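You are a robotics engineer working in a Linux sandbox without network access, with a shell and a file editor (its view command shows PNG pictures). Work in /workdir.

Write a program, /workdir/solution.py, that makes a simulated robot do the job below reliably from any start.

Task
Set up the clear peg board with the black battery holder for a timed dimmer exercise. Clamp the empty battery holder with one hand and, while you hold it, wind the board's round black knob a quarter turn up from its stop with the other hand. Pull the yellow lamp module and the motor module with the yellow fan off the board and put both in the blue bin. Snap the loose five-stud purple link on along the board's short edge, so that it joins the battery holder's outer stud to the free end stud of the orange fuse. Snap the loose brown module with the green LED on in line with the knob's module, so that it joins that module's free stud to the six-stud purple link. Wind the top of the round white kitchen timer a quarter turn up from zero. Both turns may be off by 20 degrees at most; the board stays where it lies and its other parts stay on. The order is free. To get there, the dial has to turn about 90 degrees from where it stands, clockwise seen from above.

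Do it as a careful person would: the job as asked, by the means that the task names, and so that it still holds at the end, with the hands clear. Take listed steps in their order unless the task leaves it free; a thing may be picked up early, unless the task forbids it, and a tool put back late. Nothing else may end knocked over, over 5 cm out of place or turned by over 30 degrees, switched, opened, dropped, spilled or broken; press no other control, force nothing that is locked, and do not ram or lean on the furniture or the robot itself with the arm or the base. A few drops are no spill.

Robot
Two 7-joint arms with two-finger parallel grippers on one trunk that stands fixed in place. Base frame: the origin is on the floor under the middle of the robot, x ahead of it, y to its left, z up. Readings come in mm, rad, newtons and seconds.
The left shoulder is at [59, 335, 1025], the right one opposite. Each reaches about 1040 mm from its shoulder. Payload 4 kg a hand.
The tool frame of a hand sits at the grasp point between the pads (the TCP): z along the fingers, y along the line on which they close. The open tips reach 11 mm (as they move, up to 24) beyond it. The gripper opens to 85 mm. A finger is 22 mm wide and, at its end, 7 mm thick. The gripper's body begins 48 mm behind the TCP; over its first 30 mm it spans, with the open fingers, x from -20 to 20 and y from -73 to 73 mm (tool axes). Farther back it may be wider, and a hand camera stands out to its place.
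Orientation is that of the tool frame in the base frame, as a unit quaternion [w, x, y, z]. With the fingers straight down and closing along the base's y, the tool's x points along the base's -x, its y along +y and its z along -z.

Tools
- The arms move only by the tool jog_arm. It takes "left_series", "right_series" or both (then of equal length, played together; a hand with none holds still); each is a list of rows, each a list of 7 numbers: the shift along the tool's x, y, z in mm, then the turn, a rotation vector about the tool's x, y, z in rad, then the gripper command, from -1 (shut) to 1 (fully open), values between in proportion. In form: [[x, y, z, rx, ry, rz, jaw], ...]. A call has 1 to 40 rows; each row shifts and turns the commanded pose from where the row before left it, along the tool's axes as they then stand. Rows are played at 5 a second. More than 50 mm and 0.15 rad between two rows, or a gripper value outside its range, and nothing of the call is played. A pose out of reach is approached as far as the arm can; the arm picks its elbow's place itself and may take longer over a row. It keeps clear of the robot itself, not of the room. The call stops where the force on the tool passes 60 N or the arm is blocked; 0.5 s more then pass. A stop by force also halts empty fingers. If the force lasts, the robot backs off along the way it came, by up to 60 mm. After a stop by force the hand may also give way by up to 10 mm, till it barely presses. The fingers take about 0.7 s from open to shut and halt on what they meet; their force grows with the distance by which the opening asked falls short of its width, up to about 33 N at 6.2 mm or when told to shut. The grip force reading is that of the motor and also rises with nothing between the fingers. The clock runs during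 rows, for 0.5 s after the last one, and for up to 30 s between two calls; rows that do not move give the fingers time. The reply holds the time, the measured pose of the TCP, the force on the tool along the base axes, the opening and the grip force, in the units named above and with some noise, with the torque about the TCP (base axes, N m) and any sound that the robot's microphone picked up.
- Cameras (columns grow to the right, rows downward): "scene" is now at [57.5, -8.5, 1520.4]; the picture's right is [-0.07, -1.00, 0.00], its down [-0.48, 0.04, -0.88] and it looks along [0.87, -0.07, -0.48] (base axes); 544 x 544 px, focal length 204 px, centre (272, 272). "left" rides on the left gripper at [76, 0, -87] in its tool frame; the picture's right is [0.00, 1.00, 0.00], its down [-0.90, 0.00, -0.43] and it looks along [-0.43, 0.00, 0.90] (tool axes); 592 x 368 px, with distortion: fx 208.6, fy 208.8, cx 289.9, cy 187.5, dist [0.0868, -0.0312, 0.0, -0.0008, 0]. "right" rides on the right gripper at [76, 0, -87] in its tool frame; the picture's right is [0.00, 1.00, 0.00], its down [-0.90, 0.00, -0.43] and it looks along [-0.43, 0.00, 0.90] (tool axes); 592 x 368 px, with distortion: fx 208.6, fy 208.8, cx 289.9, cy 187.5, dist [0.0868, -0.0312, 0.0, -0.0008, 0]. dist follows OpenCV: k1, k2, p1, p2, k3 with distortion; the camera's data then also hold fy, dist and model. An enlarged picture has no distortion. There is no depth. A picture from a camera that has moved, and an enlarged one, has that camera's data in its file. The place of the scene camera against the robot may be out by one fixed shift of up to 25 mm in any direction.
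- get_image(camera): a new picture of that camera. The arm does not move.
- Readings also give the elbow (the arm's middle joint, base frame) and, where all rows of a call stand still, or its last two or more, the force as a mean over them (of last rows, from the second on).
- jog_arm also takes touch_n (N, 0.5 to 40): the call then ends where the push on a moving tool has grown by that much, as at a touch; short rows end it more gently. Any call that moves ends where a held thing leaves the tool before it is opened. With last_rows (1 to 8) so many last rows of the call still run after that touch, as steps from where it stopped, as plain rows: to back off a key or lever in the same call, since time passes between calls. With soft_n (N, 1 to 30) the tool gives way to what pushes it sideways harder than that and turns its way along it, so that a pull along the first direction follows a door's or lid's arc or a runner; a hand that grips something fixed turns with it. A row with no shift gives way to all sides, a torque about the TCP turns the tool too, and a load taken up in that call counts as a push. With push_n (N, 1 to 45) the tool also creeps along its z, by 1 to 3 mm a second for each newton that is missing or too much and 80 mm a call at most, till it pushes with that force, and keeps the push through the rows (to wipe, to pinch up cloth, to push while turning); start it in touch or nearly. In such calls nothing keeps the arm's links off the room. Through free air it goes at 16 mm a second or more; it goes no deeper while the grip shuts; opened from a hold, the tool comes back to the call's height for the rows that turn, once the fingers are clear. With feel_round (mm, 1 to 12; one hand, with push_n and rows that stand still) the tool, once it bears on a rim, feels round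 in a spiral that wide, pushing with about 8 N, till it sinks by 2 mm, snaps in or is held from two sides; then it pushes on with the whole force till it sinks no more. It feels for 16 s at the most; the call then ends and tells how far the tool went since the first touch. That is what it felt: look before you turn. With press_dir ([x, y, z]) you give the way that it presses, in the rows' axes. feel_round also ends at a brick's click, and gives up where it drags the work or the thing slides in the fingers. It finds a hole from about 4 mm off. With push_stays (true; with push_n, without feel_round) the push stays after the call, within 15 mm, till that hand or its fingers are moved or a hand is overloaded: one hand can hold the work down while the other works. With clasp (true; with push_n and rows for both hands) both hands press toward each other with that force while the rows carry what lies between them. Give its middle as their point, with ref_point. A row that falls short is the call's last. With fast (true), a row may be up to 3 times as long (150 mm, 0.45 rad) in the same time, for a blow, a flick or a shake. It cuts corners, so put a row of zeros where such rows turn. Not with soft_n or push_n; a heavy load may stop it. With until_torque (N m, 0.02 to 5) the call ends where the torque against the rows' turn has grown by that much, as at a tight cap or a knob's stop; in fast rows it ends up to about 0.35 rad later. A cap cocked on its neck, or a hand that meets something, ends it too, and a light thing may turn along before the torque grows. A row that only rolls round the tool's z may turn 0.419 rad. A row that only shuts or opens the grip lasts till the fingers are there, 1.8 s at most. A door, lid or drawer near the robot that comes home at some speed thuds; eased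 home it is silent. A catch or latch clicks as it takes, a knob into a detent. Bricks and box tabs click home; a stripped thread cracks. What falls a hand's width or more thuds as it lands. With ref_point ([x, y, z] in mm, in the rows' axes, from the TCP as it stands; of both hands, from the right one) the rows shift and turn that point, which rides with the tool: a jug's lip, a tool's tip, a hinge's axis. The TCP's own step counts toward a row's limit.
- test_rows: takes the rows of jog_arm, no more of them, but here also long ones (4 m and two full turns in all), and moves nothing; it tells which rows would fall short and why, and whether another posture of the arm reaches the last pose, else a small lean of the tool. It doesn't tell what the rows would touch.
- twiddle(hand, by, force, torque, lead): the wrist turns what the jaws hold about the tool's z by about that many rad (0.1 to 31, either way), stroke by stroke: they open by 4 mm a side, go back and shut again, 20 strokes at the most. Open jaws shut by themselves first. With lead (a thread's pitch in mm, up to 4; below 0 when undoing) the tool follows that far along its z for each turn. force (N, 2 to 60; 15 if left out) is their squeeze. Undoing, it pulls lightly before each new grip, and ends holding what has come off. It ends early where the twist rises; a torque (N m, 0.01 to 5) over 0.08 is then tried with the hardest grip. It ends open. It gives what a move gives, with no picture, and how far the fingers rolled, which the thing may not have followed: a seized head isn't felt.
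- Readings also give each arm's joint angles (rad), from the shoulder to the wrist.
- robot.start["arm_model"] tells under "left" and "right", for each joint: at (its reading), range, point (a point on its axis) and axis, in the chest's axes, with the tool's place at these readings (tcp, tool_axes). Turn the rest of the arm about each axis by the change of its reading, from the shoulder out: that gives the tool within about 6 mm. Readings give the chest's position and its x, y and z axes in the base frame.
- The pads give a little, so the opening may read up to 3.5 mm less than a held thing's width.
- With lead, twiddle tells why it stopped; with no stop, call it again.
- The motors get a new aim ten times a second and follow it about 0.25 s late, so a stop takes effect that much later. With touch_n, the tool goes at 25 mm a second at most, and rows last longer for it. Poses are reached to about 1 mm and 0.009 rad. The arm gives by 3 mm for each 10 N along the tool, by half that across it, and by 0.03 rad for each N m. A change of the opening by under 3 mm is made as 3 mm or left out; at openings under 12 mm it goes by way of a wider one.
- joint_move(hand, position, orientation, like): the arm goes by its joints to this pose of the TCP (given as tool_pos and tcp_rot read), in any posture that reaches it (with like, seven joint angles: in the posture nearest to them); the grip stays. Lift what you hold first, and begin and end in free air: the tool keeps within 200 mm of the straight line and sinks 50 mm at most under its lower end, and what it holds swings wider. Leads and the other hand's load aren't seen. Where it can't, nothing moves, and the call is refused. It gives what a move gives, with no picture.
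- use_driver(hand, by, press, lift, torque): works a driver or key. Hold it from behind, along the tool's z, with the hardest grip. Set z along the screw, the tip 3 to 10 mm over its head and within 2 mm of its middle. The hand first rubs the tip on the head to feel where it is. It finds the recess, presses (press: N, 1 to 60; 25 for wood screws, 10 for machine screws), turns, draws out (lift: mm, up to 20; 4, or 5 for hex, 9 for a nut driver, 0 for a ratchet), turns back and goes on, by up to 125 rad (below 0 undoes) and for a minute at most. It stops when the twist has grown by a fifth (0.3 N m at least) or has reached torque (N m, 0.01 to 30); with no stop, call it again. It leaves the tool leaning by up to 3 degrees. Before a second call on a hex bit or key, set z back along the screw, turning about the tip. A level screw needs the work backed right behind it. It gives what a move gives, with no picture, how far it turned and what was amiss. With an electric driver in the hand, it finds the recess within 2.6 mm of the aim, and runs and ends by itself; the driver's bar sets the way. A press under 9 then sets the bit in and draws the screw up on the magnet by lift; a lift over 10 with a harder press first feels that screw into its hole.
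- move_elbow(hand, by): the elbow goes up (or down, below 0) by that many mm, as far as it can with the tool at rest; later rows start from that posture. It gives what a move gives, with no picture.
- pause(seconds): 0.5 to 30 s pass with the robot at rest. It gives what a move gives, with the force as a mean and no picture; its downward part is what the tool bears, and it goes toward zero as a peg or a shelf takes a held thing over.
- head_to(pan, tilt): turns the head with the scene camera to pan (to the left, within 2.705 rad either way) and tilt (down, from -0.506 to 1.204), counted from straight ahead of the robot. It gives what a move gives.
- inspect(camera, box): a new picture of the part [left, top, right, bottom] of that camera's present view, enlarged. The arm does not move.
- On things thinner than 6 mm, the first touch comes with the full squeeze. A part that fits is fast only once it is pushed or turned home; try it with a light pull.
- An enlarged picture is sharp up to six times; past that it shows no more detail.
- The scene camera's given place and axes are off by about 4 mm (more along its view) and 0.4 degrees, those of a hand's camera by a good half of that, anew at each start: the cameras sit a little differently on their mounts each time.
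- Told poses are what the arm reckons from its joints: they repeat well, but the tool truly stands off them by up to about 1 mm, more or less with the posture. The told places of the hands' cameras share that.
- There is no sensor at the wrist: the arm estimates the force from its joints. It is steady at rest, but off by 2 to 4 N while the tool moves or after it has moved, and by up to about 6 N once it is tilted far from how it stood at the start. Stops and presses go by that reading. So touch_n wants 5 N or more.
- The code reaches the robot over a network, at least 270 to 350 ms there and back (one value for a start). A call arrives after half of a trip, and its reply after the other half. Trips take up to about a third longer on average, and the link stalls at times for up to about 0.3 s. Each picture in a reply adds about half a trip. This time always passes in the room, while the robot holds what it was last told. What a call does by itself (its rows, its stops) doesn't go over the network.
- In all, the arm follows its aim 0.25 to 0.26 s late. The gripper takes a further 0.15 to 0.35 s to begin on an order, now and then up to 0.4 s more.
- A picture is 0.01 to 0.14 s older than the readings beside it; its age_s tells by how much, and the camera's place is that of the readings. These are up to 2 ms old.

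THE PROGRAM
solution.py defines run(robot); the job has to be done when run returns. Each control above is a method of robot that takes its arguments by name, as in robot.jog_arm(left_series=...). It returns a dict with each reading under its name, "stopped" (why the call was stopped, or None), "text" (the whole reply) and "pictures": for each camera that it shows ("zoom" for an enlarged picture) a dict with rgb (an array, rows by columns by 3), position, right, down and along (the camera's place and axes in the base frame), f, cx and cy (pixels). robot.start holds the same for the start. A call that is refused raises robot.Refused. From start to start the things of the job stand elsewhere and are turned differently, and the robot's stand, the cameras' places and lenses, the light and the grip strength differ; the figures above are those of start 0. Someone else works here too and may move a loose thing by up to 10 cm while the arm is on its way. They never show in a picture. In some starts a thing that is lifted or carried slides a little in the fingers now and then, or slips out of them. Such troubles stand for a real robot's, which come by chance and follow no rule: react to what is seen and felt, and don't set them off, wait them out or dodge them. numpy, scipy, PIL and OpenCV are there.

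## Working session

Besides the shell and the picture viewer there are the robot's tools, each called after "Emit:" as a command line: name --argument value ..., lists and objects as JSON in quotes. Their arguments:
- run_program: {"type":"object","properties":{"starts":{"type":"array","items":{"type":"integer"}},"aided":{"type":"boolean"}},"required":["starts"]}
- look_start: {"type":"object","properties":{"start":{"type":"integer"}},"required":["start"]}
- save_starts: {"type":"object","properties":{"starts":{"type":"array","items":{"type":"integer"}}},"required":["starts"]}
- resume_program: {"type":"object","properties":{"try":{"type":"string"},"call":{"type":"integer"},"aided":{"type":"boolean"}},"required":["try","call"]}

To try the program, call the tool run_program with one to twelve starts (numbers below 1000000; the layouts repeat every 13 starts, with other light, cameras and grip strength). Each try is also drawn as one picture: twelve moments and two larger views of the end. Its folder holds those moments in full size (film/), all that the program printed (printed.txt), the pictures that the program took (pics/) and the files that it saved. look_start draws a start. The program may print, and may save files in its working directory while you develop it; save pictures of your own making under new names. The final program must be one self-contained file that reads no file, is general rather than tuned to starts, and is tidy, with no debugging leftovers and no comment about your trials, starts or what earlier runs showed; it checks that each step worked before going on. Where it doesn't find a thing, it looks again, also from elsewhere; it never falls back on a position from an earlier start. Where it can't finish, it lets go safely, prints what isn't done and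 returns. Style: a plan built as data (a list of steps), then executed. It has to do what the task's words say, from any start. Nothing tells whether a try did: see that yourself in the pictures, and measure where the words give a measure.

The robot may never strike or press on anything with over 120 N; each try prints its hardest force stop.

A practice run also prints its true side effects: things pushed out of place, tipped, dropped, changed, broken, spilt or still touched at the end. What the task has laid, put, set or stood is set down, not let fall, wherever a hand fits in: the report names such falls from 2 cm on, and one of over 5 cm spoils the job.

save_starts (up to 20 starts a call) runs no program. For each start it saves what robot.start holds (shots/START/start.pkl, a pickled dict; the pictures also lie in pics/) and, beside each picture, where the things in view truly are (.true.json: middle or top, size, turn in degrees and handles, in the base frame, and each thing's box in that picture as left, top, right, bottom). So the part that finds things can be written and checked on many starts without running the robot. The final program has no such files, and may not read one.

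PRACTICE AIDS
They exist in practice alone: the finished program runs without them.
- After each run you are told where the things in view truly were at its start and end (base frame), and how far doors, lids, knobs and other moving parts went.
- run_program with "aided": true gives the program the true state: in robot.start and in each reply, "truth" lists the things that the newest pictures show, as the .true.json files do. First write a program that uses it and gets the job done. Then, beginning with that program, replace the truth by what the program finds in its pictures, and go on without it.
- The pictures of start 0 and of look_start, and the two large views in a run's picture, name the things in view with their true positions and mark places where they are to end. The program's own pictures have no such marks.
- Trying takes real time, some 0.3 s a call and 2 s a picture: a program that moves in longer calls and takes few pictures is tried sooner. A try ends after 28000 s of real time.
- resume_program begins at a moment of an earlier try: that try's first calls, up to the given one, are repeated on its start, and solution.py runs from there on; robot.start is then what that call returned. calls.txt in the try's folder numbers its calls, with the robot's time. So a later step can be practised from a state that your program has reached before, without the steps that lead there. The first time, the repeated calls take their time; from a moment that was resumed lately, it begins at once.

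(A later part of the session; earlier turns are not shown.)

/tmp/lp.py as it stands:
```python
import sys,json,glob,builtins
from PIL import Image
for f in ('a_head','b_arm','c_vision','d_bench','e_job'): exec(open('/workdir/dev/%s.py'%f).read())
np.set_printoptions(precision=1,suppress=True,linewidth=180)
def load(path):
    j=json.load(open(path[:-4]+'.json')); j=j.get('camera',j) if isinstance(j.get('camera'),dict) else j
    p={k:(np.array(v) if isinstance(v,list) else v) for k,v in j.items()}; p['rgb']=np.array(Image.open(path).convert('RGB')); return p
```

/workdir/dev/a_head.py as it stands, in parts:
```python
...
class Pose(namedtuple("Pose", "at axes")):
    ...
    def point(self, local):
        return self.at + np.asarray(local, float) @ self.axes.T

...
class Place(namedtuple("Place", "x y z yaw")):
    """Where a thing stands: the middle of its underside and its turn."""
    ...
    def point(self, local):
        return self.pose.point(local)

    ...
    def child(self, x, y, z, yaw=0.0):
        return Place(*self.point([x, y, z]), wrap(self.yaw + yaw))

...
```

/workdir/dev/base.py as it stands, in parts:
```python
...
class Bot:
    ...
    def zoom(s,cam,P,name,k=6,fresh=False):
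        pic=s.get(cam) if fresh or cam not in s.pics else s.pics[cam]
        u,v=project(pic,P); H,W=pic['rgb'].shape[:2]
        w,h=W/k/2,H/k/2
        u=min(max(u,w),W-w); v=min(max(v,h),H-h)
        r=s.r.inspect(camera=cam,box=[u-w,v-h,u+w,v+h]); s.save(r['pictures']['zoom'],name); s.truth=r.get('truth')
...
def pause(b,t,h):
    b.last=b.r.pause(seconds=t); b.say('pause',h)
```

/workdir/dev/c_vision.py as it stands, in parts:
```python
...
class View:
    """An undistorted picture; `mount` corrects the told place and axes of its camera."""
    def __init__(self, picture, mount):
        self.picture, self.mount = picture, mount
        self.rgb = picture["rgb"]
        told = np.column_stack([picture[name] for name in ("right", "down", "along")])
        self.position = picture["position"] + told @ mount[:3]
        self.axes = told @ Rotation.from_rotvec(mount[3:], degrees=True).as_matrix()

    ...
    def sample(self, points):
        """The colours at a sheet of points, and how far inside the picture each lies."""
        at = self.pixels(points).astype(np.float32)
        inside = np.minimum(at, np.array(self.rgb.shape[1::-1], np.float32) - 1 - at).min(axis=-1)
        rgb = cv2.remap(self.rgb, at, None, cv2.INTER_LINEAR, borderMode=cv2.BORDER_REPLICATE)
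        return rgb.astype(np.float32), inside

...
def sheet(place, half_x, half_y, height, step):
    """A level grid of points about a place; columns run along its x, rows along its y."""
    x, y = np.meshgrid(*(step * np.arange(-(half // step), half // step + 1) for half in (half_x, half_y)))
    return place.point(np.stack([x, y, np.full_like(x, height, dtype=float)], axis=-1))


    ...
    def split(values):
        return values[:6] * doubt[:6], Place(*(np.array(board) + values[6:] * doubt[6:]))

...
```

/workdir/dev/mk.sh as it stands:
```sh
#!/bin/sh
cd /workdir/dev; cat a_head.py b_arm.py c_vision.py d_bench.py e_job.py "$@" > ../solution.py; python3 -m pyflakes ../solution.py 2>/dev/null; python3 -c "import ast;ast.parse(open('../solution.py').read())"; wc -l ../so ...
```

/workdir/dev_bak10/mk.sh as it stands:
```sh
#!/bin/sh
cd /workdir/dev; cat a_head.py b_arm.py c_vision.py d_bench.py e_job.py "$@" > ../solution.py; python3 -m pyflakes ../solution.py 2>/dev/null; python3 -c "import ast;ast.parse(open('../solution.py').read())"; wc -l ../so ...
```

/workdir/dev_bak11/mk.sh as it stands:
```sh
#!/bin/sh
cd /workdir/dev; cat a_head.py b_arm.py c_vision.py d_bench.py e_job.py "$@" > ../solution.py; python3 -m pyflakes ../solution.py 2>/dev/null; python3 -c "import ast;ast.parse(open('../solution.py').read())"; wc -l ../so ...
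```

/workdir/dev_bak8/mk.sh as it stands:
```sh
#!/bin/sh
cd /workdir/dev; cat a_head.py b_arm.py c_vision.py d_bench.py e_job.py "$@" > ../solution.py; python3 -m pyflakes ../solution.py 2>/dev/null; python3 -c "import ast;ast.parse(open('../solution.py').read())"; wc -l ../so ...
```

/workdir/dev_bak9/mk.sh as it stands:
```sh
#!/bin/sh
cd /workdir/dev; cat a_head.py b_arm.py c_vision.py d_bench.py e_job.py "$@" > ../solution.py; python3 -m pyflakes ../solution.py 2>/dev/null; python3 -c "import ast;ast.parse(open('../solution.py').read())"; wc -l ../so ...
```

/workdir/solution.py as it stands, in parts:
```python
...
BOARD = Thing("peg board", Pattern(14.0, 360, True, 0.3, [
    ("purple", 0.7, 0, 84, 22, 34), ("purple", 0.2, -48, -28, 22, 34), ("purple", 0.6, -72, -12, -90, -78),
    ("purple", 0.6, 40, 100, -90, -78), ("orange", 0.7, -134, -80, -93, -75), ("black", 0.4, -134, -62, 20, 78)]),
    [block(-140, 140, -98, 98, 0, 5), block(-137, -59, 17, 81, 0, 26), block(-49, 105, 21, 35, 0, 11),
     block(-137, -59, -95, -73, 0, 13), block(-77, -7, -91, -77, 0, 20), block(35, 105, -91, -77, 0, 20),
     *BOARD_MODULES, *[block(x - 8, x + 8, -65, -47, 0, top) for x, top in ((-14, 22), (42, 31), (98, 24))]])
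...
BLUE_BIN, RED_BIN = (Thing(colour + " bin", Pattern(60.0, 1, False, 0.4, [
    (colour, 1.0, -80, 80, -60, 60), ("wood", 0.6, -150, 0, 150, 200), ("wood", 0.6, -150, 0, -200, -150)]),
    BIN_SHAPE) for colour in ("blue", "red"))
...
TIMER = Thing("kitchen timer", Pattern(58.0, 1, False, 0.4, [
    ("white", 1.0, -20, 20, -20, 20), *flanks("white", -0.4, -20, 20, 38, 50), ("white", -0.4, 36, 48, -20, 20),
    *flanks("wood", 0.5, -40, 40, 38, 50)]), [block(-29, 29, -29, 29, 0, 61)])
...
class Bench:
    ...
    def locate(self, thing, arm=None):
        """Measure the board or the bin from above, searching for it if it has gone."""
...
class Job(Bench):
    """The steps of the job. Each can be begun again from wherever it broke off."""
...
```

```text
truly, parts that move: dimmer knob turns from 0 (shut) to 270 (open) degrees: 0 at the start, 0 to 86.4 on the way, 86.3 at the end; dial turns from 0 (shut) to 355 (open) degrees: 0 at the start, 0 to 93.8 on the way, 92.5 at the end; fan key slides from 0 (shut) to 3 (open) mm: -0 at the start, -0 to -0 on the way, -0 at the end; fan turns from 0 (shut) to 360 (open) degrees: -0 at the start, -0 to 10.3 on the way, 10.3 at the end; lamp switch slides from 0 (shut) to 6 (open) mm: 0 at the start, 0 to 0 on the way, 0 at the end; front bay spring slides from 0 (shut) to 3 (open) mm: -0 at the start, -0 to -0 on the way, -0 at the end; back bay spring slides from 0 (shut) to 3 (open) mm: -0 at the start, -0 to -0 on the way, -0 at the end; left side bench drawer slides from 0 (shut) to 415 (open) mm: 0 at the start, 0 to 0 on the way, 0 at the end
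All steps are done.

start 9211: the program ran to its end; ended at 504 s after 223 calls; force stops 0; side effects: none; picture: runs/083_start9211/film.png
truly, at the start (base frame, mm): battery holder middle [555.0, 1.0, 915.0], turned 177.0 degrees; dimmer knob middle [419.0, 112.0, 924.0], turned to 0.0 degrees (shut 0.0, open 270.0); lamp module middle [473.0, 53.0, 928.0], turned 178.0 degrees; spares bin middle [781.0, -115.0, 962.0], turned 176.0 degrees; fan motor middle [361.0, 58.0, 929.0], turned 178.0 degrees; practice board middle [459.0, 54.0, 904.0], turned 178.0 degrees; dial middle [599.0, -367.0, 948.0], turned to 0.0 degrees (shut 0.0, open 355.0); fan middle [361.0, 58.0, 950.0], turned to -0.0 degrees (shut 0.0, open 360.0); fan key middle [364.0, 114.0, 920.0], slid to -0.0 (shut 0.0, open 3.0); medium link middle [393.0, 141.0, 917.0], turned 178.0 degrees; push key module middle [364.0, 114.0, 911.0], turned 178.0 degrees; dimmer module middle [419.0, 112.0, 911.0], turned 178.0 degrees; green led module middle [402.0, -150.0, 906.0], turned 0.0 degrees; lamp switch module middle [475.0, 109.0, 910.0], turned 178.0 degrees; six-stud link middle [430.0, 27.0, 910.0], turned 178.0 degrees; medium link middle [505.0, 136.0, 917.0], turned 178.0 degrees
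truly, at the end (base frame, mm): battery holder middle [555.0, 2.0, 915.0], turned 177.0 degrees; dimmer knob middle [420.0, 112.0, 924.0], turned to 87.8 degrees (shut 0.0, open 270.0); lamp module middle [801.0, -126.0, 920.0], turned 92.0 degrees; spares bin middle [781.0, -115.0, 962.0], turned 176.0 degrees; fan motor middle [802.0, -72.0, 921.0], turned -65.0 degrees; practice board middle [460.0, 55.0, 904.0], turned 177.0 degrees; dial middle [600.0, -365.0, 948.0], turned to 91.3 degrees (shut 0.0, open 355.0); battery middle [452.0, -392.0, 911.0], turned -4.0 degrees; battery middle [468.0, -354.0, 911.0], turned 2.0 degrees; battery tray middle [460.0, -335.0, 910.0], turned 0.0 degrees; battery middle [467.0, -316.0, 911.0], turned 2.0 degrees; magnifying glass middle [448.0, 680.0, 909.0], turned -80.0 degrees; battery middle [458.0, -278.0, 911.0], turned 0.0 degrees; microfibre cloth middle [504.0, -616.0, 903.0], its own corners [[333.0, -452.0, 903.0], [342.0, -776.0, 904.0], [665.0, -773.0, 903.0], [656.0, -450.0, 905.0]], 100% lying open; kitchen timer middle [600.0, -365.0, 917.0], turned -72.0 degrees; medium link middle [393.0, 142.0, 917.0], turned 178.0 degrees
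truly, parts that move: dimmer knob turns from 0 (shut) to 270 (open) degrees: 0 at the start, 0 to 87.8 on the way, 87.8 at the end; dial turns from 0 (shut) to 355 (open) degrees: 0 at the start, 0 to 92.3 on the way, 91.3 at the end; fan turns from 0 (shut) to 360 (open) degrees: -0 at the start, -0.2 to -0 on the way, -0.2 at the end; fan key slides from 0 (shut) to 3 (open) mm: -0 at the start, -0 to -0 on the way, -0 at the end; lamp switch slides from 0 (shut) to 6 (open) mm: 0 at the start, 0 to 0 on the way, 0 at the end; front bay spring slides from 0 (shut) to 3 (open) mm: -0 at the start, -0 to -0 on the way, -0 at the end; right side bench drawer slides from 0 (shut) to 415 (open) mm: 0 at the start, 0 to 0 on the way, 0 at the end; back bay spring slides from 0 (shut) to 3 (open) mm: -0 at the start, -0 to -0 on the way, -0 at the end
All steps are done.

start 9212: the program ran to its end; ended at 602 s after 252 calls; force stops 0; side effects: lamp module was let fall 2 cm into its place; picture: runs/083_start9212/film.png
truly, at the start (base frame, mm): battery holder middle [573.0, 273.0, 915.0], turned -93.0 degrees; dimmer knob middle [462.0, 138.0, 924.0], turned to 0.0 degrees (shut 0.0, open 270.0); lamp module middle [521.0, 191.0, 928.0], turned -93.0 degrees; spares bin middle [911.0, 1.0, 962.0], turned -67.0 degrees; fan motor middle [515.0, 79.0, 929.0], turned -93.0 degrees; practice board middle [520.0, 177.0, 904.0], turned -93.0 degrees; dial middle [644.0, -70.0, 948.0], turned to 0.0 degrees (shut 0.0, open 355.0); medium link middle [438.0, 223.0, 917.0], turned -93.0 degrees; medium link middle [433.0, 111.0, 917.0], turned -93.0 degrees; fuse module middle [441.0, 279.0, 910.0], turned -93.0 degrees; fan middle [515.0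, 79.0, 950.0], turned to -0.0 degrees (shut 0.0, open 360.0); lamp switch module middle [465.0, 194.0, 910.0], turned -93.0 degrees; green led module middle [520.0, -92.0, 906.0], turned 0.0 degrees; dimmer module middle [462.0, 138.0, 911.0], turned -93.0 degrees; fan key middle [459.0, 82.0, 920.0], slid to -0.0 (shut 0.0, open 3.0); push key module middle [459.0, 82.0, 911.0], turned -93.0 degrees
truly, at the end (base frame, mm): battery holder middle [575.0, 272.0, 915.0], turned -92.0 degrees; dimmer knob middle [465.0, 136.0, 924.0], turned to 86.2 degrees (shut 0.0, open 270.0); lamp module middle [867.0, -51.0, 920.0], turned -104.0 degrees; spares bin middle [911.0, 1.0, 962.0], turned -67.0 degrees; fan motor middle [839.0, 4.0, 918.0], turned -102.0 degrees; practice board middle [522.0, 176.0, 904.0], turned -92.0 degrees; dial middle [646.0, -69.0, 948.0], turned to 91.6 degrees (shut 0.0, open 355.0); fuse module middle [442.0, 277.0, 910.0], turned -92.0 degrees; magnifying glass middle [498.0, 630.0, 909.0], turned -80.0 degrees; five-stud link middle [500.0, 303.0, 917.0], turned 88.0 degrees; medium link middle [440.0, 221.0, 917.0], turned -92.0 degrees; battery middle [570.0, -334.0, 911.0], turned -4.0 degrees; lamp switch module middle [467.0, 192.0, 910.0], turned -92.0 degrees; microfibre cloth middle [554.0, -666.0, 903.0], its own corners [[383.0, -502.0, 903.0], [392.0, -826.0, 904.0], [715.0, -823.0, 903.0], [706.0, -500.0, 905.0]], 100% lying open; battery middle [586.0, -296.0, 911.0], turned 2.0 degrees; battery tray middle [578.0, -277.0, 910.0], turned 0.0 degrees
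truly, parts that move: dimmer knob turns from 0 (shut) to 270 (open) degrees: 0 at the start, 0 to 86.2 on the way, 86.2 at the end; dial turns from 0 (shut) to 355 (open) degrees: 0 at the start, 0 to 93.1 on the way, 91.6 at the end; fan turns from 0 (shut) to 360 (open) degrees: -0 at the start, -28.6 to -0 on the way, -28.6 at the end; fan key slides from 0 (shut) to 3 (open) mm: -0 at the start, -0 to -0 on the way, -0 at the end; lamp switch slides from 0 (shut) to 6 (open) mm: 0 at the start, 0 to 0 on the way, 0 at the end; back bay spring slides from 0 (shut) to 3 (open) mm: -0 at the start, -0 to -0 on the way, -0 at the end; front bay spring slides from 0 (shut) to 3 (open) mm: -0 at the start, -0 to -0 on the way, -0 at the end; left side bench drawer slides from 0 (shut) to 415 (open) mm: 0 at the start, 0 to 0 on the way, 0 at the end
put the lamp module in the blue bin: the lamp module slipped out of the fingers
All steps are done.

start 9213: the program ran to its end; ended at 511 s after 228 calls; force stops 0; side effects: none; picture: runs/083_start9213/film.png
truly, at the start (base frame, mm): battery holder middle [580.0, 251.0, 915.0], turned -90.0 degrees; dimmer knob middle [476.0, 111.0, 924.0], turned to 0.0 degrees (shut 0.0, open 270.0); lamp module middle [532.0, 167.0, 928.0], turned -90.0 degrees; spares bin middle [829.0, -56.0, 962.0], turned 31.0 degrees; fan motor middle [533.0, 55.0, 929.0], turned -90.0 degrees; practice board middle [532.0, 153.0, 904.0], turned -90.0 degrees; dial middle [613.0, -91.0, 948.0], turned to 0.0 degrees (shut 0.0, open 355.0); fan middle [533.0, 55.0, 950.0], turned to -0.0 degrees (shut 0.0, open 360.0); fan key middle [477.0, 55.0, 920.0], slid to -0.0 (shut 0.0, open 3.0); medium link middle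 [448.0, 195.0, 917.0], turned -90.0 degrees; medium link middle [448.0, 83.0, 917.0], turned -90.0 degrees; fuse module middle [447.0, 251.0, 910.0], turned -90.0 degrees; push key module middle [477.0, 55.0, 911.0], turned -90.0 degrees; green led module middle [520.0, -100.0, 906.0], turned 0.0 degrees; lamp switch module middle [476.0, 167.0, 910.0], turned -90.0 degrees; dimmer module middle [476.0, 111.0, 911.0], turned -90.0 degrees
truly, at the end (base frame, mm): battery holder middle [580.0, 255.0, 915.0], turned -89.0 degrees; dimmer knob middle [477.0, 114.0, 924.0], turned to 90.8 degrees (shut 0.0, open 270.0); lamp module middle [842.0, -30.0, 920.0], turned 111.0 degrees; spares bin middle [829.0, -56.0, 962.0], turned 31.0 degrees; fan motor middle [852.0, -77.0, 932.0], turned 65.0 degrees; practice board middle [533.0, 157.0, 904.0], turned -89.0 degrees; dial middle [614.0, -90.0, 948.0], turned to 90.5 degrees (shut 0.0, open 355.0); magnifying glass middle [498.0, 630.0, 909.0], turned -80.0 degrees; fuse module middle [448.0, 254.0, 910.0], turned -89.0 degrees; five-stud link middle [504.0, 282.0, 917.0], turned 90.0 degrees; battery middle [570.0, -342.0, 911.0], turned -4.0 degrees; medium link middle [448.0, 198.0, 917.0], turned -89.0 degrees; microfibre cloth middle [554.0, -666.0, 903.0], its own corners [[383.0, -502.0, 903.0], [392.0, -826.0, 904.0], [715.0, -823.0, 903.0], [706.0, -500.0, 905.0]], 100% lying open; battery middle [586.0, -304.0, 911.0], turned 2.0 degrees; battery tray middle [578.0, -285.0, 910.0], turned 0.0 degrees; lamp switch module middle [477.0, 170.0, 910.0], turned -89.0 degrees
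truly, parts that move: dimmer knob turns from 0 (shut) to 270 (open) degrees: 0 at the start, 0 to 90.9 on the way, 90.8 at the end; dial turns from 0 (shut) to 355 (open) degrees: 0 at the start, 0 to 91.7 on the way, 90.5 at the end; fan turns from 0 (shut) to 360 (open) degrees: -0 at the start, -0 to 55.8 on the way, 55.8 at the end; fan key slides from 0 (shut) to 3 (open) mm: -0 at the start, -0 to -0 on the way, -0 at the end; lamp switch slides from 0 (shut) to 6 (open) mm: 0 at the start, 0 to 0 on the way, 0 at the end; back bay spring slides from 0 (shut) to 3 (open) mm: -0 at the start, -0 to -0 on the way, -0 at the end; front bay spring slides from 0 (shut) to 3 (open) mm: -0 at the start, -0 to -0 on the way, -0 at the end; left side bench drawer slides from 0 (shut) to 415 (open) mm: 0 at the start, 0 to 0 on the way, 0 at the end
All steps are done.

start 9214: the program ran to its end; ended at 526 s after 225 calls; force stops 0; side effects: none; picture: runs/083_start9214/film.png
truly, at the start (base frame, mm): battery holder middle [564.0, 70.0, 915.0], turned 159.0 degrees; dimmer knob middle [471.0, 218.0, 924.0], turned to 0.0 degrees (shut 0.0, open 270.0); lamp module middle [503.0, 146.0, 928.0], turned 159.0 degrees; spares bin middle [797.0, 186.0, 962.0], turned -4.0 degrees; fan motor middle [399.0, 187.0, 929.0], turned 159.0 degrees; practice board middle [490.0, 151.0, 904.0], turned 159.0 degrees; dial middle [815.0, 4.0, 948.0], turned to 0.0 degrees (shut 0.0, open 355.0); fan middle [399.0, 187.0, 950.0], turned to -0.0 degrees (shut 0.0, open 360.0); fan key middle [419.0, 239.0, 920.0], slid to -0.0 (shut 0.0, open 3.0); push key module middle [419.0, 239.0, 911.0], turned 159.0 degrees; medium link middle [455.0, 255.0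, 917.0], turned 159.0 degrees; green led module middle [470.0, -57.0, 906.0], turned 0.0 degrees; dimmer module middle [471.0, 218.0, 911.0], turned 159.0 degrees; six-stud link middle [454.0, 135.0, 910.0], turned 159.0 degrees; battery middle [526.0, -185.0, 911.0], turned 0.0 degrees; lamp switch module middle [523.0, 198.0, 910.0], turned 159.0 degrees
truly, at the end (base frame, mm): battery holder middle [564.0, 71.0, 915.0], turned 159.0 degrees; dimmer knob middle [472.0, 219.0, 924.0], turned to 89.5 degrees (shut 0.0, open 270.0); lamp module middle [819.0, 199.0, 920.0], turned -91.0 degrees; spares bin middle [797.0, 186.0, 962.0], turned -4.0 degrees; fan motor middle [817.0, 151.0, 921.0], turned -107.0 degrees; practice board middle [491.0, 152.0, 904.0], turned 159.0 degrees; dial middle [816.0, 3.0, 948.0], turned to 90.2 degrees (shut 0.0, open 355.0); magnifying glass middle [448.0, 630.0, 909.0], turned -80.0 degrees; fan key middle [420.0, 240.0, 920.0], slid to -0.0 (shut 0.0, open 3.0); medium link middle [456.0, 256.0, 917.0], turned 159.0 degrees; push key module middle [420.0, 240.0, 911.0], turned 159.0 degrees; battery middle [520.0, -299.0, 911.0], turned -4.0 degrees; microfibre cloth middle [504.0, -666.0, 903.0], its own corners [[333.0, -502.0, 903.0], [342.0, -826.0, 904.0], [665.0, -823.0, 903.0], [656.0, -500.0, 905.0]], 100% lying open; dimmer module middle [472.0, 219.0, 911.0], turned 159.0 degrees; battery middle [536.0, -261.0, 911.0], turned 2.0 degrees; battery tray middle [528.0, -242.0, 910.0], turned 0.0 degrees
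truly, parts that move: dimmer knob turns from 0 (shut) to 270 (open) degrees: 0 at the start, 0 to 89.5 on the way, 89.5 at the end; dial turns from 0 (shut) to 355 (open) degrees: 0 at the start, 0 to 91.6 on the way, 90.2 at the end; fan turns from 0 (shut) to 360 (open) degrees: -0 at the start, -0 to -0 on the way, 0 at the end; fan key slides from 0 (shut) to 3 (open) mm: -0 at the start, -0 to -0 on the way, -0 at the end; lamp switch slides from 0 (shut) to 6 (open) mm: 0 at the start, 0 to 0 on the way, 0 at the end; front bay spring slides from 0 (shut) to 3 (open) mm: -0 at the start, -0 to -0 on the way, -0 at the end; back bay spring slides from 0 (shut) to 3 (open) mm: -0 at the start, -0 to -0 on the way, -0 at the end; left side bench drawer slides from 0 (shut) to 415 (open) mm: 0 at the start, 0 to 0 on the way, 0 at the end
All steps are done.

start 9215: the program ran to its end; ended at 492 s after 217 calls; force stops 0; side effects: none; picture: runs/083_start9215/film.png
truly, at the start (base frame, mm): battery holder middle [590.0, 168.0, 915.0], turned -90.0 degrees; dimmer knob middle [485.0, 28.0, 924.0], turned to 0.0 degrees (shut 0.0, open 270.0); lamp module middle [541.0, 84.0, 928.0], turned -90.0 degrees; spares bin middle [766.0, 292.0, 962.0], turned 6.0 degrees; fan motor middle [541.0, -28.0, 929.0], turned -90.0 degrees; practice board middle [541.0, 70.0, 904.0], turned -90.0 degrees; dial middle [764.0, -139.0, 948.0], turned to 0.0 degrees (shut 0.0, open 355.0); green led module middle [441.0, -150.0, 906.0], turned 0.0 degrees; fan middle [541.0, -28.0, 950.0], turned to -0.0 degrees (shut 0.0, open 360.0); medium link middle [457.0, 0.0, 917.0], turned -90.0 degrees; fan key middle [485.0, -28.0, 920.0], slid to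 -0.0 (shut 0.0, open 3.0); push key module middle [485.0, -28.0, 911.0], turned -90.0 degrees; fuse module middle [457.0, 168.0, 910.0], turned -90.0 degrees; medium link middle [457.0, 112.0, 917.0], turned -90.0 degrees; dimmer module middle [485.0, 28.0, 911.0], turned -90.0 degrees; lamp switch module middle [485.0, 84.0, 910.0], turned -90.0 degrees
truly, at the end (base frame, mm): battery holder middle [591.0, 171.0, 915.0], turned -90.0 degrees; dimmer knob middle [487.0, 30.0, 924.0], turned to 91.3 degrees (shut 0.0, open 270.0); lamp module middle [784.0, 309.0, 920.0], turned -73.0 degrees; spares bin middle [766.0, 292.0, 962.0], turned 6.0 degrees; fan motor middle [787.0, 254.0, 921.0], turned 82.0 degrees; practice board middle [543.0, 73.0, 904.0], turned -90.0 degrees; dial middle [765.0, -140.0, 948.0], turned to 91.1 degrees (shut 0.0, open 355.0); battery middle [491.0, -392.0, 911.0], turned -4.0 degrees; battery middle [507.0, -354.0, 911.0], turned 2.0 degrees; magnifying glass middle [448.0, 680.0, 909.0], turned -80.0 degrees; battery tray middle [499.0, -335.0, 910.0], turned 0.0 degrees; battery middle [506.0, -316.0, 911.0], turned 2.0 degrees; microfibre cloth middle [504.0, -616.0, 903.0], its own corners [[333.0, -452.0, 903.0], [342.0, -776.0, 904.0], [665.0, -773.0, 903.0], [656.0, -450.0, 905.0]], 100% lying open; battery middle [497.0, -278.0, 911.0], turned 0.0 degrees; fuse module middle [458.0, 170.0, 910.0], turned -90.0 degrees; five-stud link middle [514.0, 199.0, 917.0], turned 90.0 degrees
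truly, parts that move: dimmer knob turns from 0 (shut) to 270 (open) degrees: 0 at the start, 0 to 91.3 on the way, 91.3 at the end; dial turns from 0 (shut) to 355 (open) degrees: 0 at the start, 0 to 92.3 on the way, 91.1 at the end; fan turns from 0 (shut) to 360 (open) degrees: -0 at the start, -0.3 to 2 on the way, 2 at the end; fan key slides from 0 (shut) to 3 (open) mm: -0 at the start, -0 to -0 on the way, -0 at the end; lamp switch slides from 0 (shut) to 6 (open) mm: 0 at the start, 0 to 0 on the way, 0 at the end; front bay spring slides from 0 (shut) to 3 (open) mm: -0 at the start, -0 to -0 on the way, -0 at the end; left side bench drawer slides from 0 (shut) to 415 (open) mm: 0 at the start, 0 to 0 on the way, 0 at the end; back bay spring slides from 0 (shut) to 3 (open) mm: -0 at the start, -0 to -0 on the way, -0 at the end
All steps are done.
```

```bash
cat > /tmp/q56.py <<'E'
exec(open('/tmp/lp.py').read())
B={9204:(640,70,-90),9205:(619,102,-90),9206:(531,-4,-168),9207:(458,82,103),9208:(466,29,-43),9209:(472,141,78),9210:(657,21,-90),9211:(460,55,177),9212:(522,176,-92),9213:(533,157,-89),9214:(491,152,159),9215:(543,73,-90)}
ims=[]
for k,b in B.items():
    R='/workdir/runs/083_start%d/'%k
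    fs=sorted(glob.glob(R+'pics/*zoom.png'),key=lambda f:int(f.split('/')[-1].split('_')[0]))
    P=Place(b[0],b[1],899.5,b[2]); row=[]
    for seat,half in (((-126,-28),(35,85)),((42,-15),(35,85))):
        pts=sheet(P.child(*seat,0),*half,19.0,0.6)
        for f in fs[::-1]:
            p=load(f)
            if p['position'][2]>1450: continue
            v=View(p,np.zeros(6)); rgb,ins=v.sample(pts)
            if v.sample([[P.point([*seat,19])]])[1].min()>40 and (ins>0).mean()>0.75: break
        row.append((rgb*(ins>0)[...,None]).astype(np.uint8))
    o=np.ascontiguousarray(np.hstack(row+[np.zeros((row[0].shape[0],16,3),np.uint8)])[::-1]); cv2.putText(o,str(k),(2,14),0,0.5,(255,255,0),1); ims.append(o)
cv2.imwrite('/tmp/a.png',np.vstack([np.hstack(ims[:6]),np.hstack(ims[6:])])[...,::-1])
ims=[]
for k in B:
    im=cv2.imread('/workdir/runs/083_start%d/film.png'%k)[600:1000,120:520]
    f=sorted(glob.glob('/workdir/runs/083_start%d/film/*.png'%k))[-1]; im=cv2.imread(f); h,w=im.shape[:2]
    o=cv2.resize(im[int(h*.28):int(h*.62),int(w*.25):int(w*.72)],(400,290),interpolation=cv2.INTER_CUBIC); cv2.putText(o,str(k),(2,14),0,0.5,(0,255,255),1); ims.append(o)
cv2.imwrite('/tmp/b.png',np.vstack([np.hstack(ims[i:i+4]) for i in (0,4,8)]))
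E
python3 /tmp/q56.py
```

```text
(no output)
```

View /tmp/a.png

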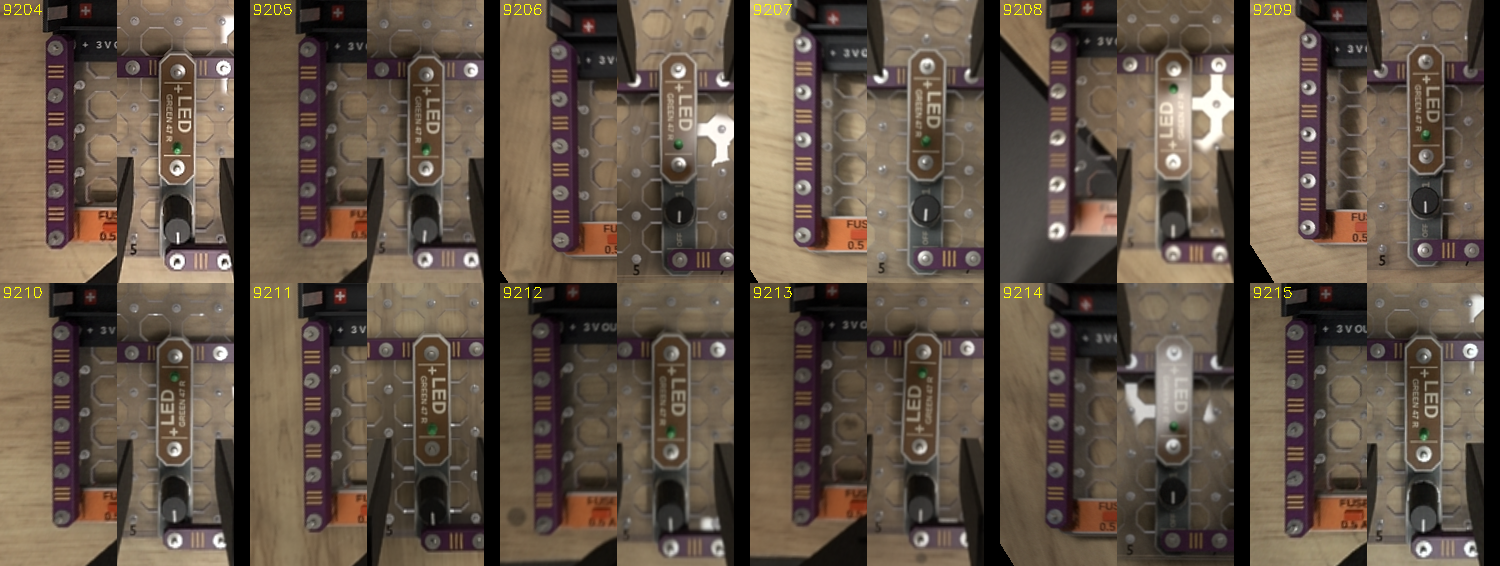

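View /tmp/b.png

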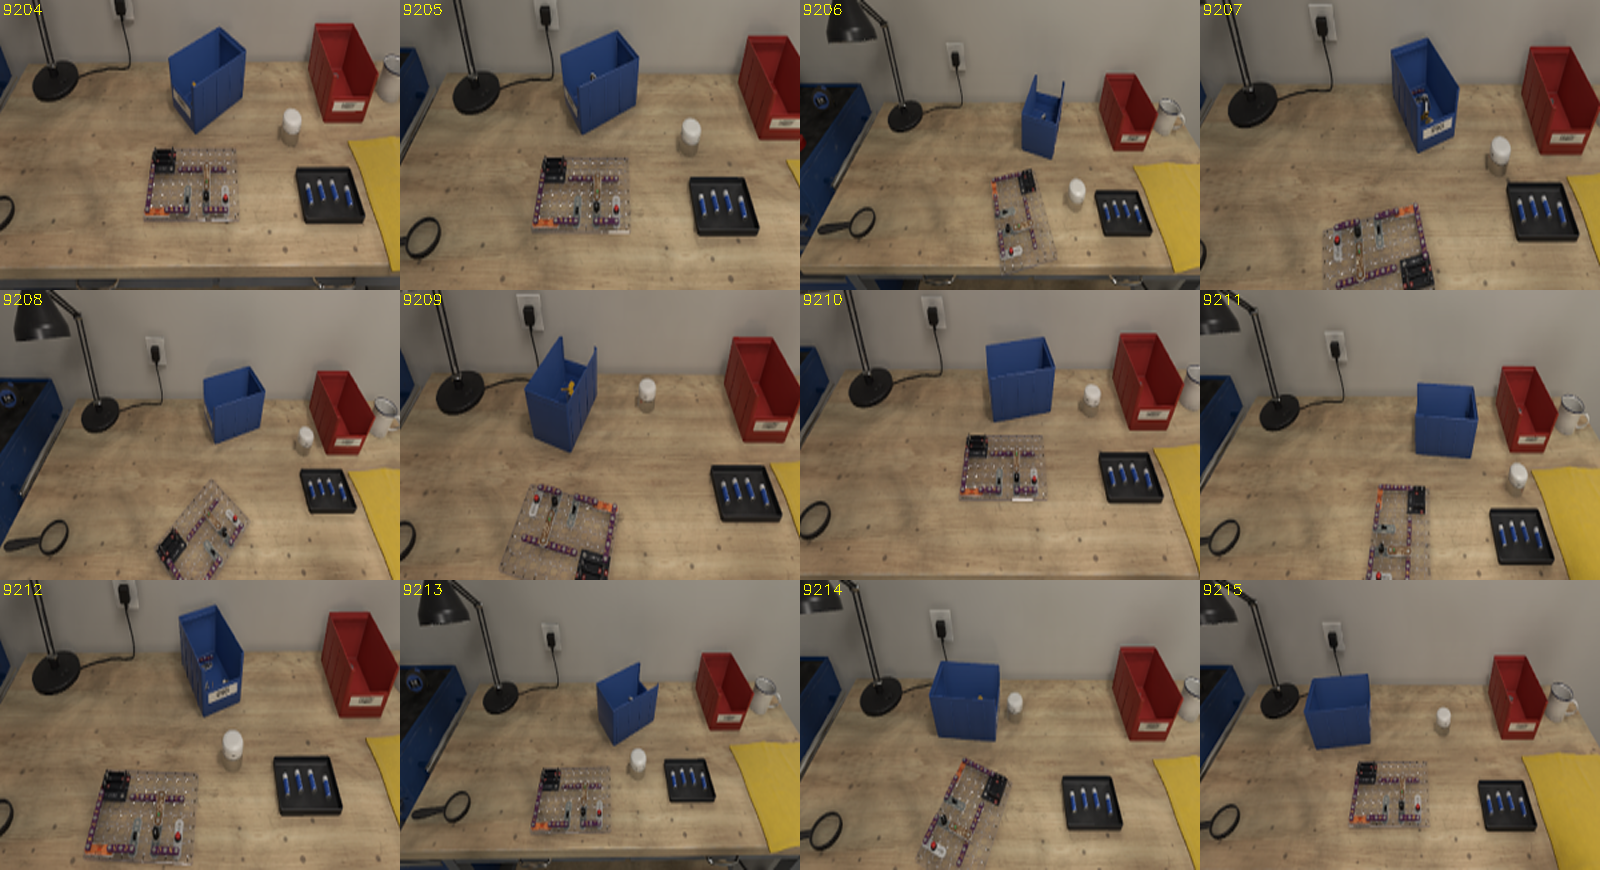

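```bash
cd /workdir/dev && cp ../solution.py /workdir/solution_final.py && cat > y_bin.py <<'E'
def run(robot):
    class Again:
        Refused = robot.Refused
        start = dict(robot.pause(seconds=0.5), pictures={c: robot.get_image(camera=c)['pictures'][c] for c in ('left', 'right', 'scene')})
        def __getattr__(s, n): return getattr(robot, n)
    job = Job(Again())
    job.places = {BLUE_BIN.name: Place(911, 25, 900, -141), BOARD.name: Place(640, 70, 900, -90), TIMER.name: Place(774, -256, 900, 0)}
    job.seated = []
    job.locate(BLUE_BIN)
E
./mk.sh y_bin.py
```

```text
1849 ../solution.py
```

Emit:
resume_program --try "083_start9204" --call 211

```text
start 9204: the program ran to its end; ended at 492 s after 6 calls; force stops 0; side effects: none; picture: runs/084_start9204/film.png
truly, at the start (base frame, mm): battery holder middle [688.0, 168.0, 915.0], turned -90.0 degrees; dimmer knob middle [583.0, 28.0, 924.0], turned to 0.0 degrees (shut 0.0, open 270.0); lamp module middle [639.0, 84.0, 928.0], turned -90.0 degrees; spares bin middle [911.0, 25.0, 962.0], turned -141.0 degrees; fan motor middle [639.0, -28.0, 929.0], turned -90.0 degrees; practice board middle [639.0, 70.0, 904.0], turned -90.0 degrees; dial middle [775.0, -258.0, 948.0], turned to 0.0 degrees (shut 0.0, open 355.0); green led module middle [539.0, -150.0, 906.0], turned 0.0 degrees; medium link middle [555.0, 0.0, 917.0], turned -90.0 degrees; medium link middle [555.0, 112.0, 917.0], turned -90.0 degrees; fuse module middle [555.0, 168.0, 910.0], turned -90.0 degrees; push key module middle [583.0, -28.0, 911.0], turned -90.0 degrees; fan middle [639.0, -28.0, 950.0], turned to -0.0 degrees (shut 0.0, open 360.0); dimmer module middle [583.0, 28.0, 911.0], turned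 -90.0 degrees; lamp switch module middle [583.0, 84.0, 910.0], turned -90.0 degrees; battery middle [595.0, -278.0, 911.0], turned 0.0 degrees
truly, at the end (base frame, mm): battery holder middle [689.0, 167.0, 915.0], turned -90.0 degrees; dimmer knob middle [583.0, 28.0, 924.0], turned to 86.5 degrees (shut 0.0, open 270.0); lamp module middle [850.0, 84.0, 913.0], turned 78.0 degrees; spares bin middle [911.0, 25.0, 962.0], turned -141.0 degrees; fan motor middle [897.0, 71.0, 921.0], turned 75.0 degrees; practice board middle [640.0, 70.0, 904.0], turned -90.0 degrees; dial middle [774.0, -256.0, 948.0], turned to 91.2 degrees (shut 0.0, open 355.0); fan middle [895.0, 64.0, 941.0], turned to -7.4 degrees (shut 0.0, open 360.0); six-stud link middle [667.0, 41.0, 910.0], turned -90.0 degrees; green led module middle [639.0, 28.0, 918.0], turned 90.0 degrees; resistor module middle [950.0, -11.0, 909.0], turned 46.0 degrees; long link middle [966.0, -44.0, 909.0], turned 33.0 degrees; lamp switch module middle [584.0, 84.0, 910.0], turned -90.0 degrees; dimmer module middle [583.0, 28.0, 911.0], turned -90.0 degrees; five-stud link middle [612.0, 196.0, 917.0], turned 90.0 degrees; push key module middle [583.0, -28.0, 911.0], turned -90.0 degrees
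truly, parts that move: dimmer knob turns from 0 (shut) to 270 (open) degrees: 0 at the start, 0 to 86.5 on the way, 86.5 at the end; dial turns from 0 (shut) to 355 (open) degrees: 0 at the start, 0 to 93.6 on the way, 91.2 at the end; fan turns from 0 (shut) to 360 (open) degrees: -0 at the start, -7.4 to -0 on the way, -7.4 at the end; left side bench drawer slides from 0 (shut) to 415 (open) mm: 0 at the start, 0 to 0 on the way, 0 at the end; right side bench drawer slides from 0 (shut) to 415 (open) mm: 0 at the start, 0 to 0 on the way, 0 at the end
```

```bash
cd /workdir/dev && ./mk.sh && cmp ../solution.py ../runs/083_start9204/solution.py && echo "final file restored, identical to the tested one"; f=$(ls -t /workdir/runs/084_start9204/pics/*zoom.png | head -1); cp $f /tmp/a.png; grep -n "#" ../solution.py | cut -c1-170; sed -n 1,25p ../solution.py
```

```text
1840 ../solution.py
final file restored, identical to the tested one
28:# ---------------------------------------------------------------- geometry
152:# ---------------------------------------------------------------- the things of the job
154:# A pattern is a thing seen from above: patches of (colour, weight, x0, x1, y0, y1) at one height.
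155:# It must score `least`; with `partly` one of its colours may be hidden.
157:# A face is a set of points on a part, or several sets for what can spin, that shows from one side or from all.
158:# Its colour counts as far as it fits better than by `chance`.
160:# A pinch is a point on a part, the part's axis along which the fingers close on it, the size of what they
161:# enclose, how unsure that hold is, and the part's own boxes that the fingers have to avoid.
198:WORK_AREA = Place(680.0, 0.0, 900.0, 0.0)     # where the search begins; the height is measured
200:DESK_LAMP = [(WORK_AREA, block(-70, 420, 430, 900, 305, 600))]   # the space that is left to its shade
201:PLATE, STUD_TOP, STUD_RADIUS = 7.0, 10.0, 4.3   # of every snap part, from its underside
202:UPPER_LEVEL = 12.2                              # underside of a part that is snapped onto others
216:KNOB = (42.0, -56.0, 31.0)                      # the middle of its top
229:STRIPES = (-43, -41, -15, -13, 13, 15, 41, 43)    # along a link's top
289:# ---------------------------------------------------------------- arms
292:STRETCH = 728.0                                   # farthest use of shoulder to wrist
293:ELBOW_LIMIT, WRIST_LIMIT, ROLL_LIMIT = 2.45, 1.99, 2.9   # rad, with a reserve
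294:ELBOW_OUT = 0.2                                   # rad, the elbow's usual lean
296:GUARD, TOUCH = 8.0, 5.0                           # N: an obstacle, a touch that is meant
298:# A held part, its pose in the tool frame, its width between the fingers, and the hand's pose when it took it.
341:        self.level = WORK_AREA.z                  # the bench's height as this arm reckons it
529:# ---------------------------------------------------------------- pictures
858:# ---------------------------------------------------------------- knowing the bench
860:HOVER = 70.0                                      # a hand looks from this far before it goes in
861:FREE_HEIGHT, CARRY_HEIGHT = 170.0, 72.0           # least heights of travel over the bench
862:FALL_HALF = (260.0, 260.0)                        # how far a part that falls may bounce
863:CAMERA = np.array([76.0, 0.0, -87.0])             # in the tool frame
864:HAND_DOUBT = [2.5, 2.5, 5.0, 0.25, 0.25, 0.25]    # how far a camera's mount may be out
880:        self.astray = {}                          # near where a part is that may not lie flat
892:    # ------------------------------------------------------------ seeing
991:        if thing is TIMER:                        # the board's pale modules may pass for it
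1050:        elif isinstance(thing, Part) and self.over_board(last):     # glare may hide its colour
1114:    # ------------------------------------------------------------ moving
1171:        reserve = 0.12 * (fingertip(0) - points[:, 2]) - 1.5      # over the bench, the more the farther back
1216:# ---------------------------------------------------------------- the steps
1219:GRIP_LEANS = {LAMP.name: (-36, -22, 0, 20), FAN.name: (-38, -25)}     # the fan's blades bar the others
1221:KNOB_STROKE = 100.0                               # the longest one
1222:KNOB_PUSH = 3.0                                   # N, at first
1223:GENTLE = 50.0                                     # the highest cost of a way into the bin that ends in no fall
1231:        self.bin_contents, self.bin_spots_used = [], []     # x and y in the bin, and a weight
1237:    # ------------------------------------------------------------ getting ready
1290:    # ------------------------------------------------------------ taking parts
1309:                self.sounds["pop"] = max(pops, self.sounds["pop"] - own)  # a seated part's own pop does not count
1399:            risk += 10 * max(0.0, above - 25) + 60 * abs(lying.axes[1, 1])      # a long end would tip onto the hand
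1412:    # ------------------------------------------------------------ into the bin
1517:    # ------------------------------------------------------------ the knob
1610:    # ------------------------------------------------------------ pressing
1642:            if self.loose > 0 and self.vain_presses < 2 * len(PRESS_SPOTS):     # the board creeps under each
1651:    # ------------------------------------------------------------ snapping parts on
1741:    # ------------------------------------------------------------ the timer
1788:    # ------------------------------------------------------------ the end
"""Sets up the peg board for a timed dimmer exercise.

The job is the list PLAN at the end of this file. The head camera finds the things, a hand
camera measures each again just before it is touched, and every step checks its own result.
Lengths are in mm and angles in degrees unless a comment says otherwise.
"""
import itertools
import math
from collections import Counter, namedtuple
from contextlib import contextmanager
from functools import partial

import cv2
import numpy as np
from scipy.optimize import differential_evolution, least_squares
from scipy.spatial.distance import cdist
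from scipy.spatial.transform import Rotation


class Trouble(Exception):
    """A step cannot go on as it was begun."""


class OutOfReach(Trouble):
    """An arm cannot go on in its present posture."""
```

View /tmp/a.png

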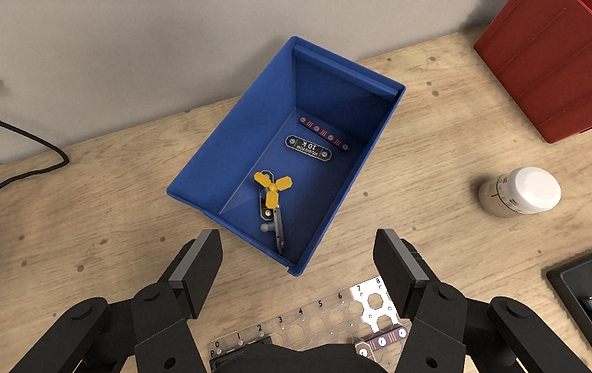

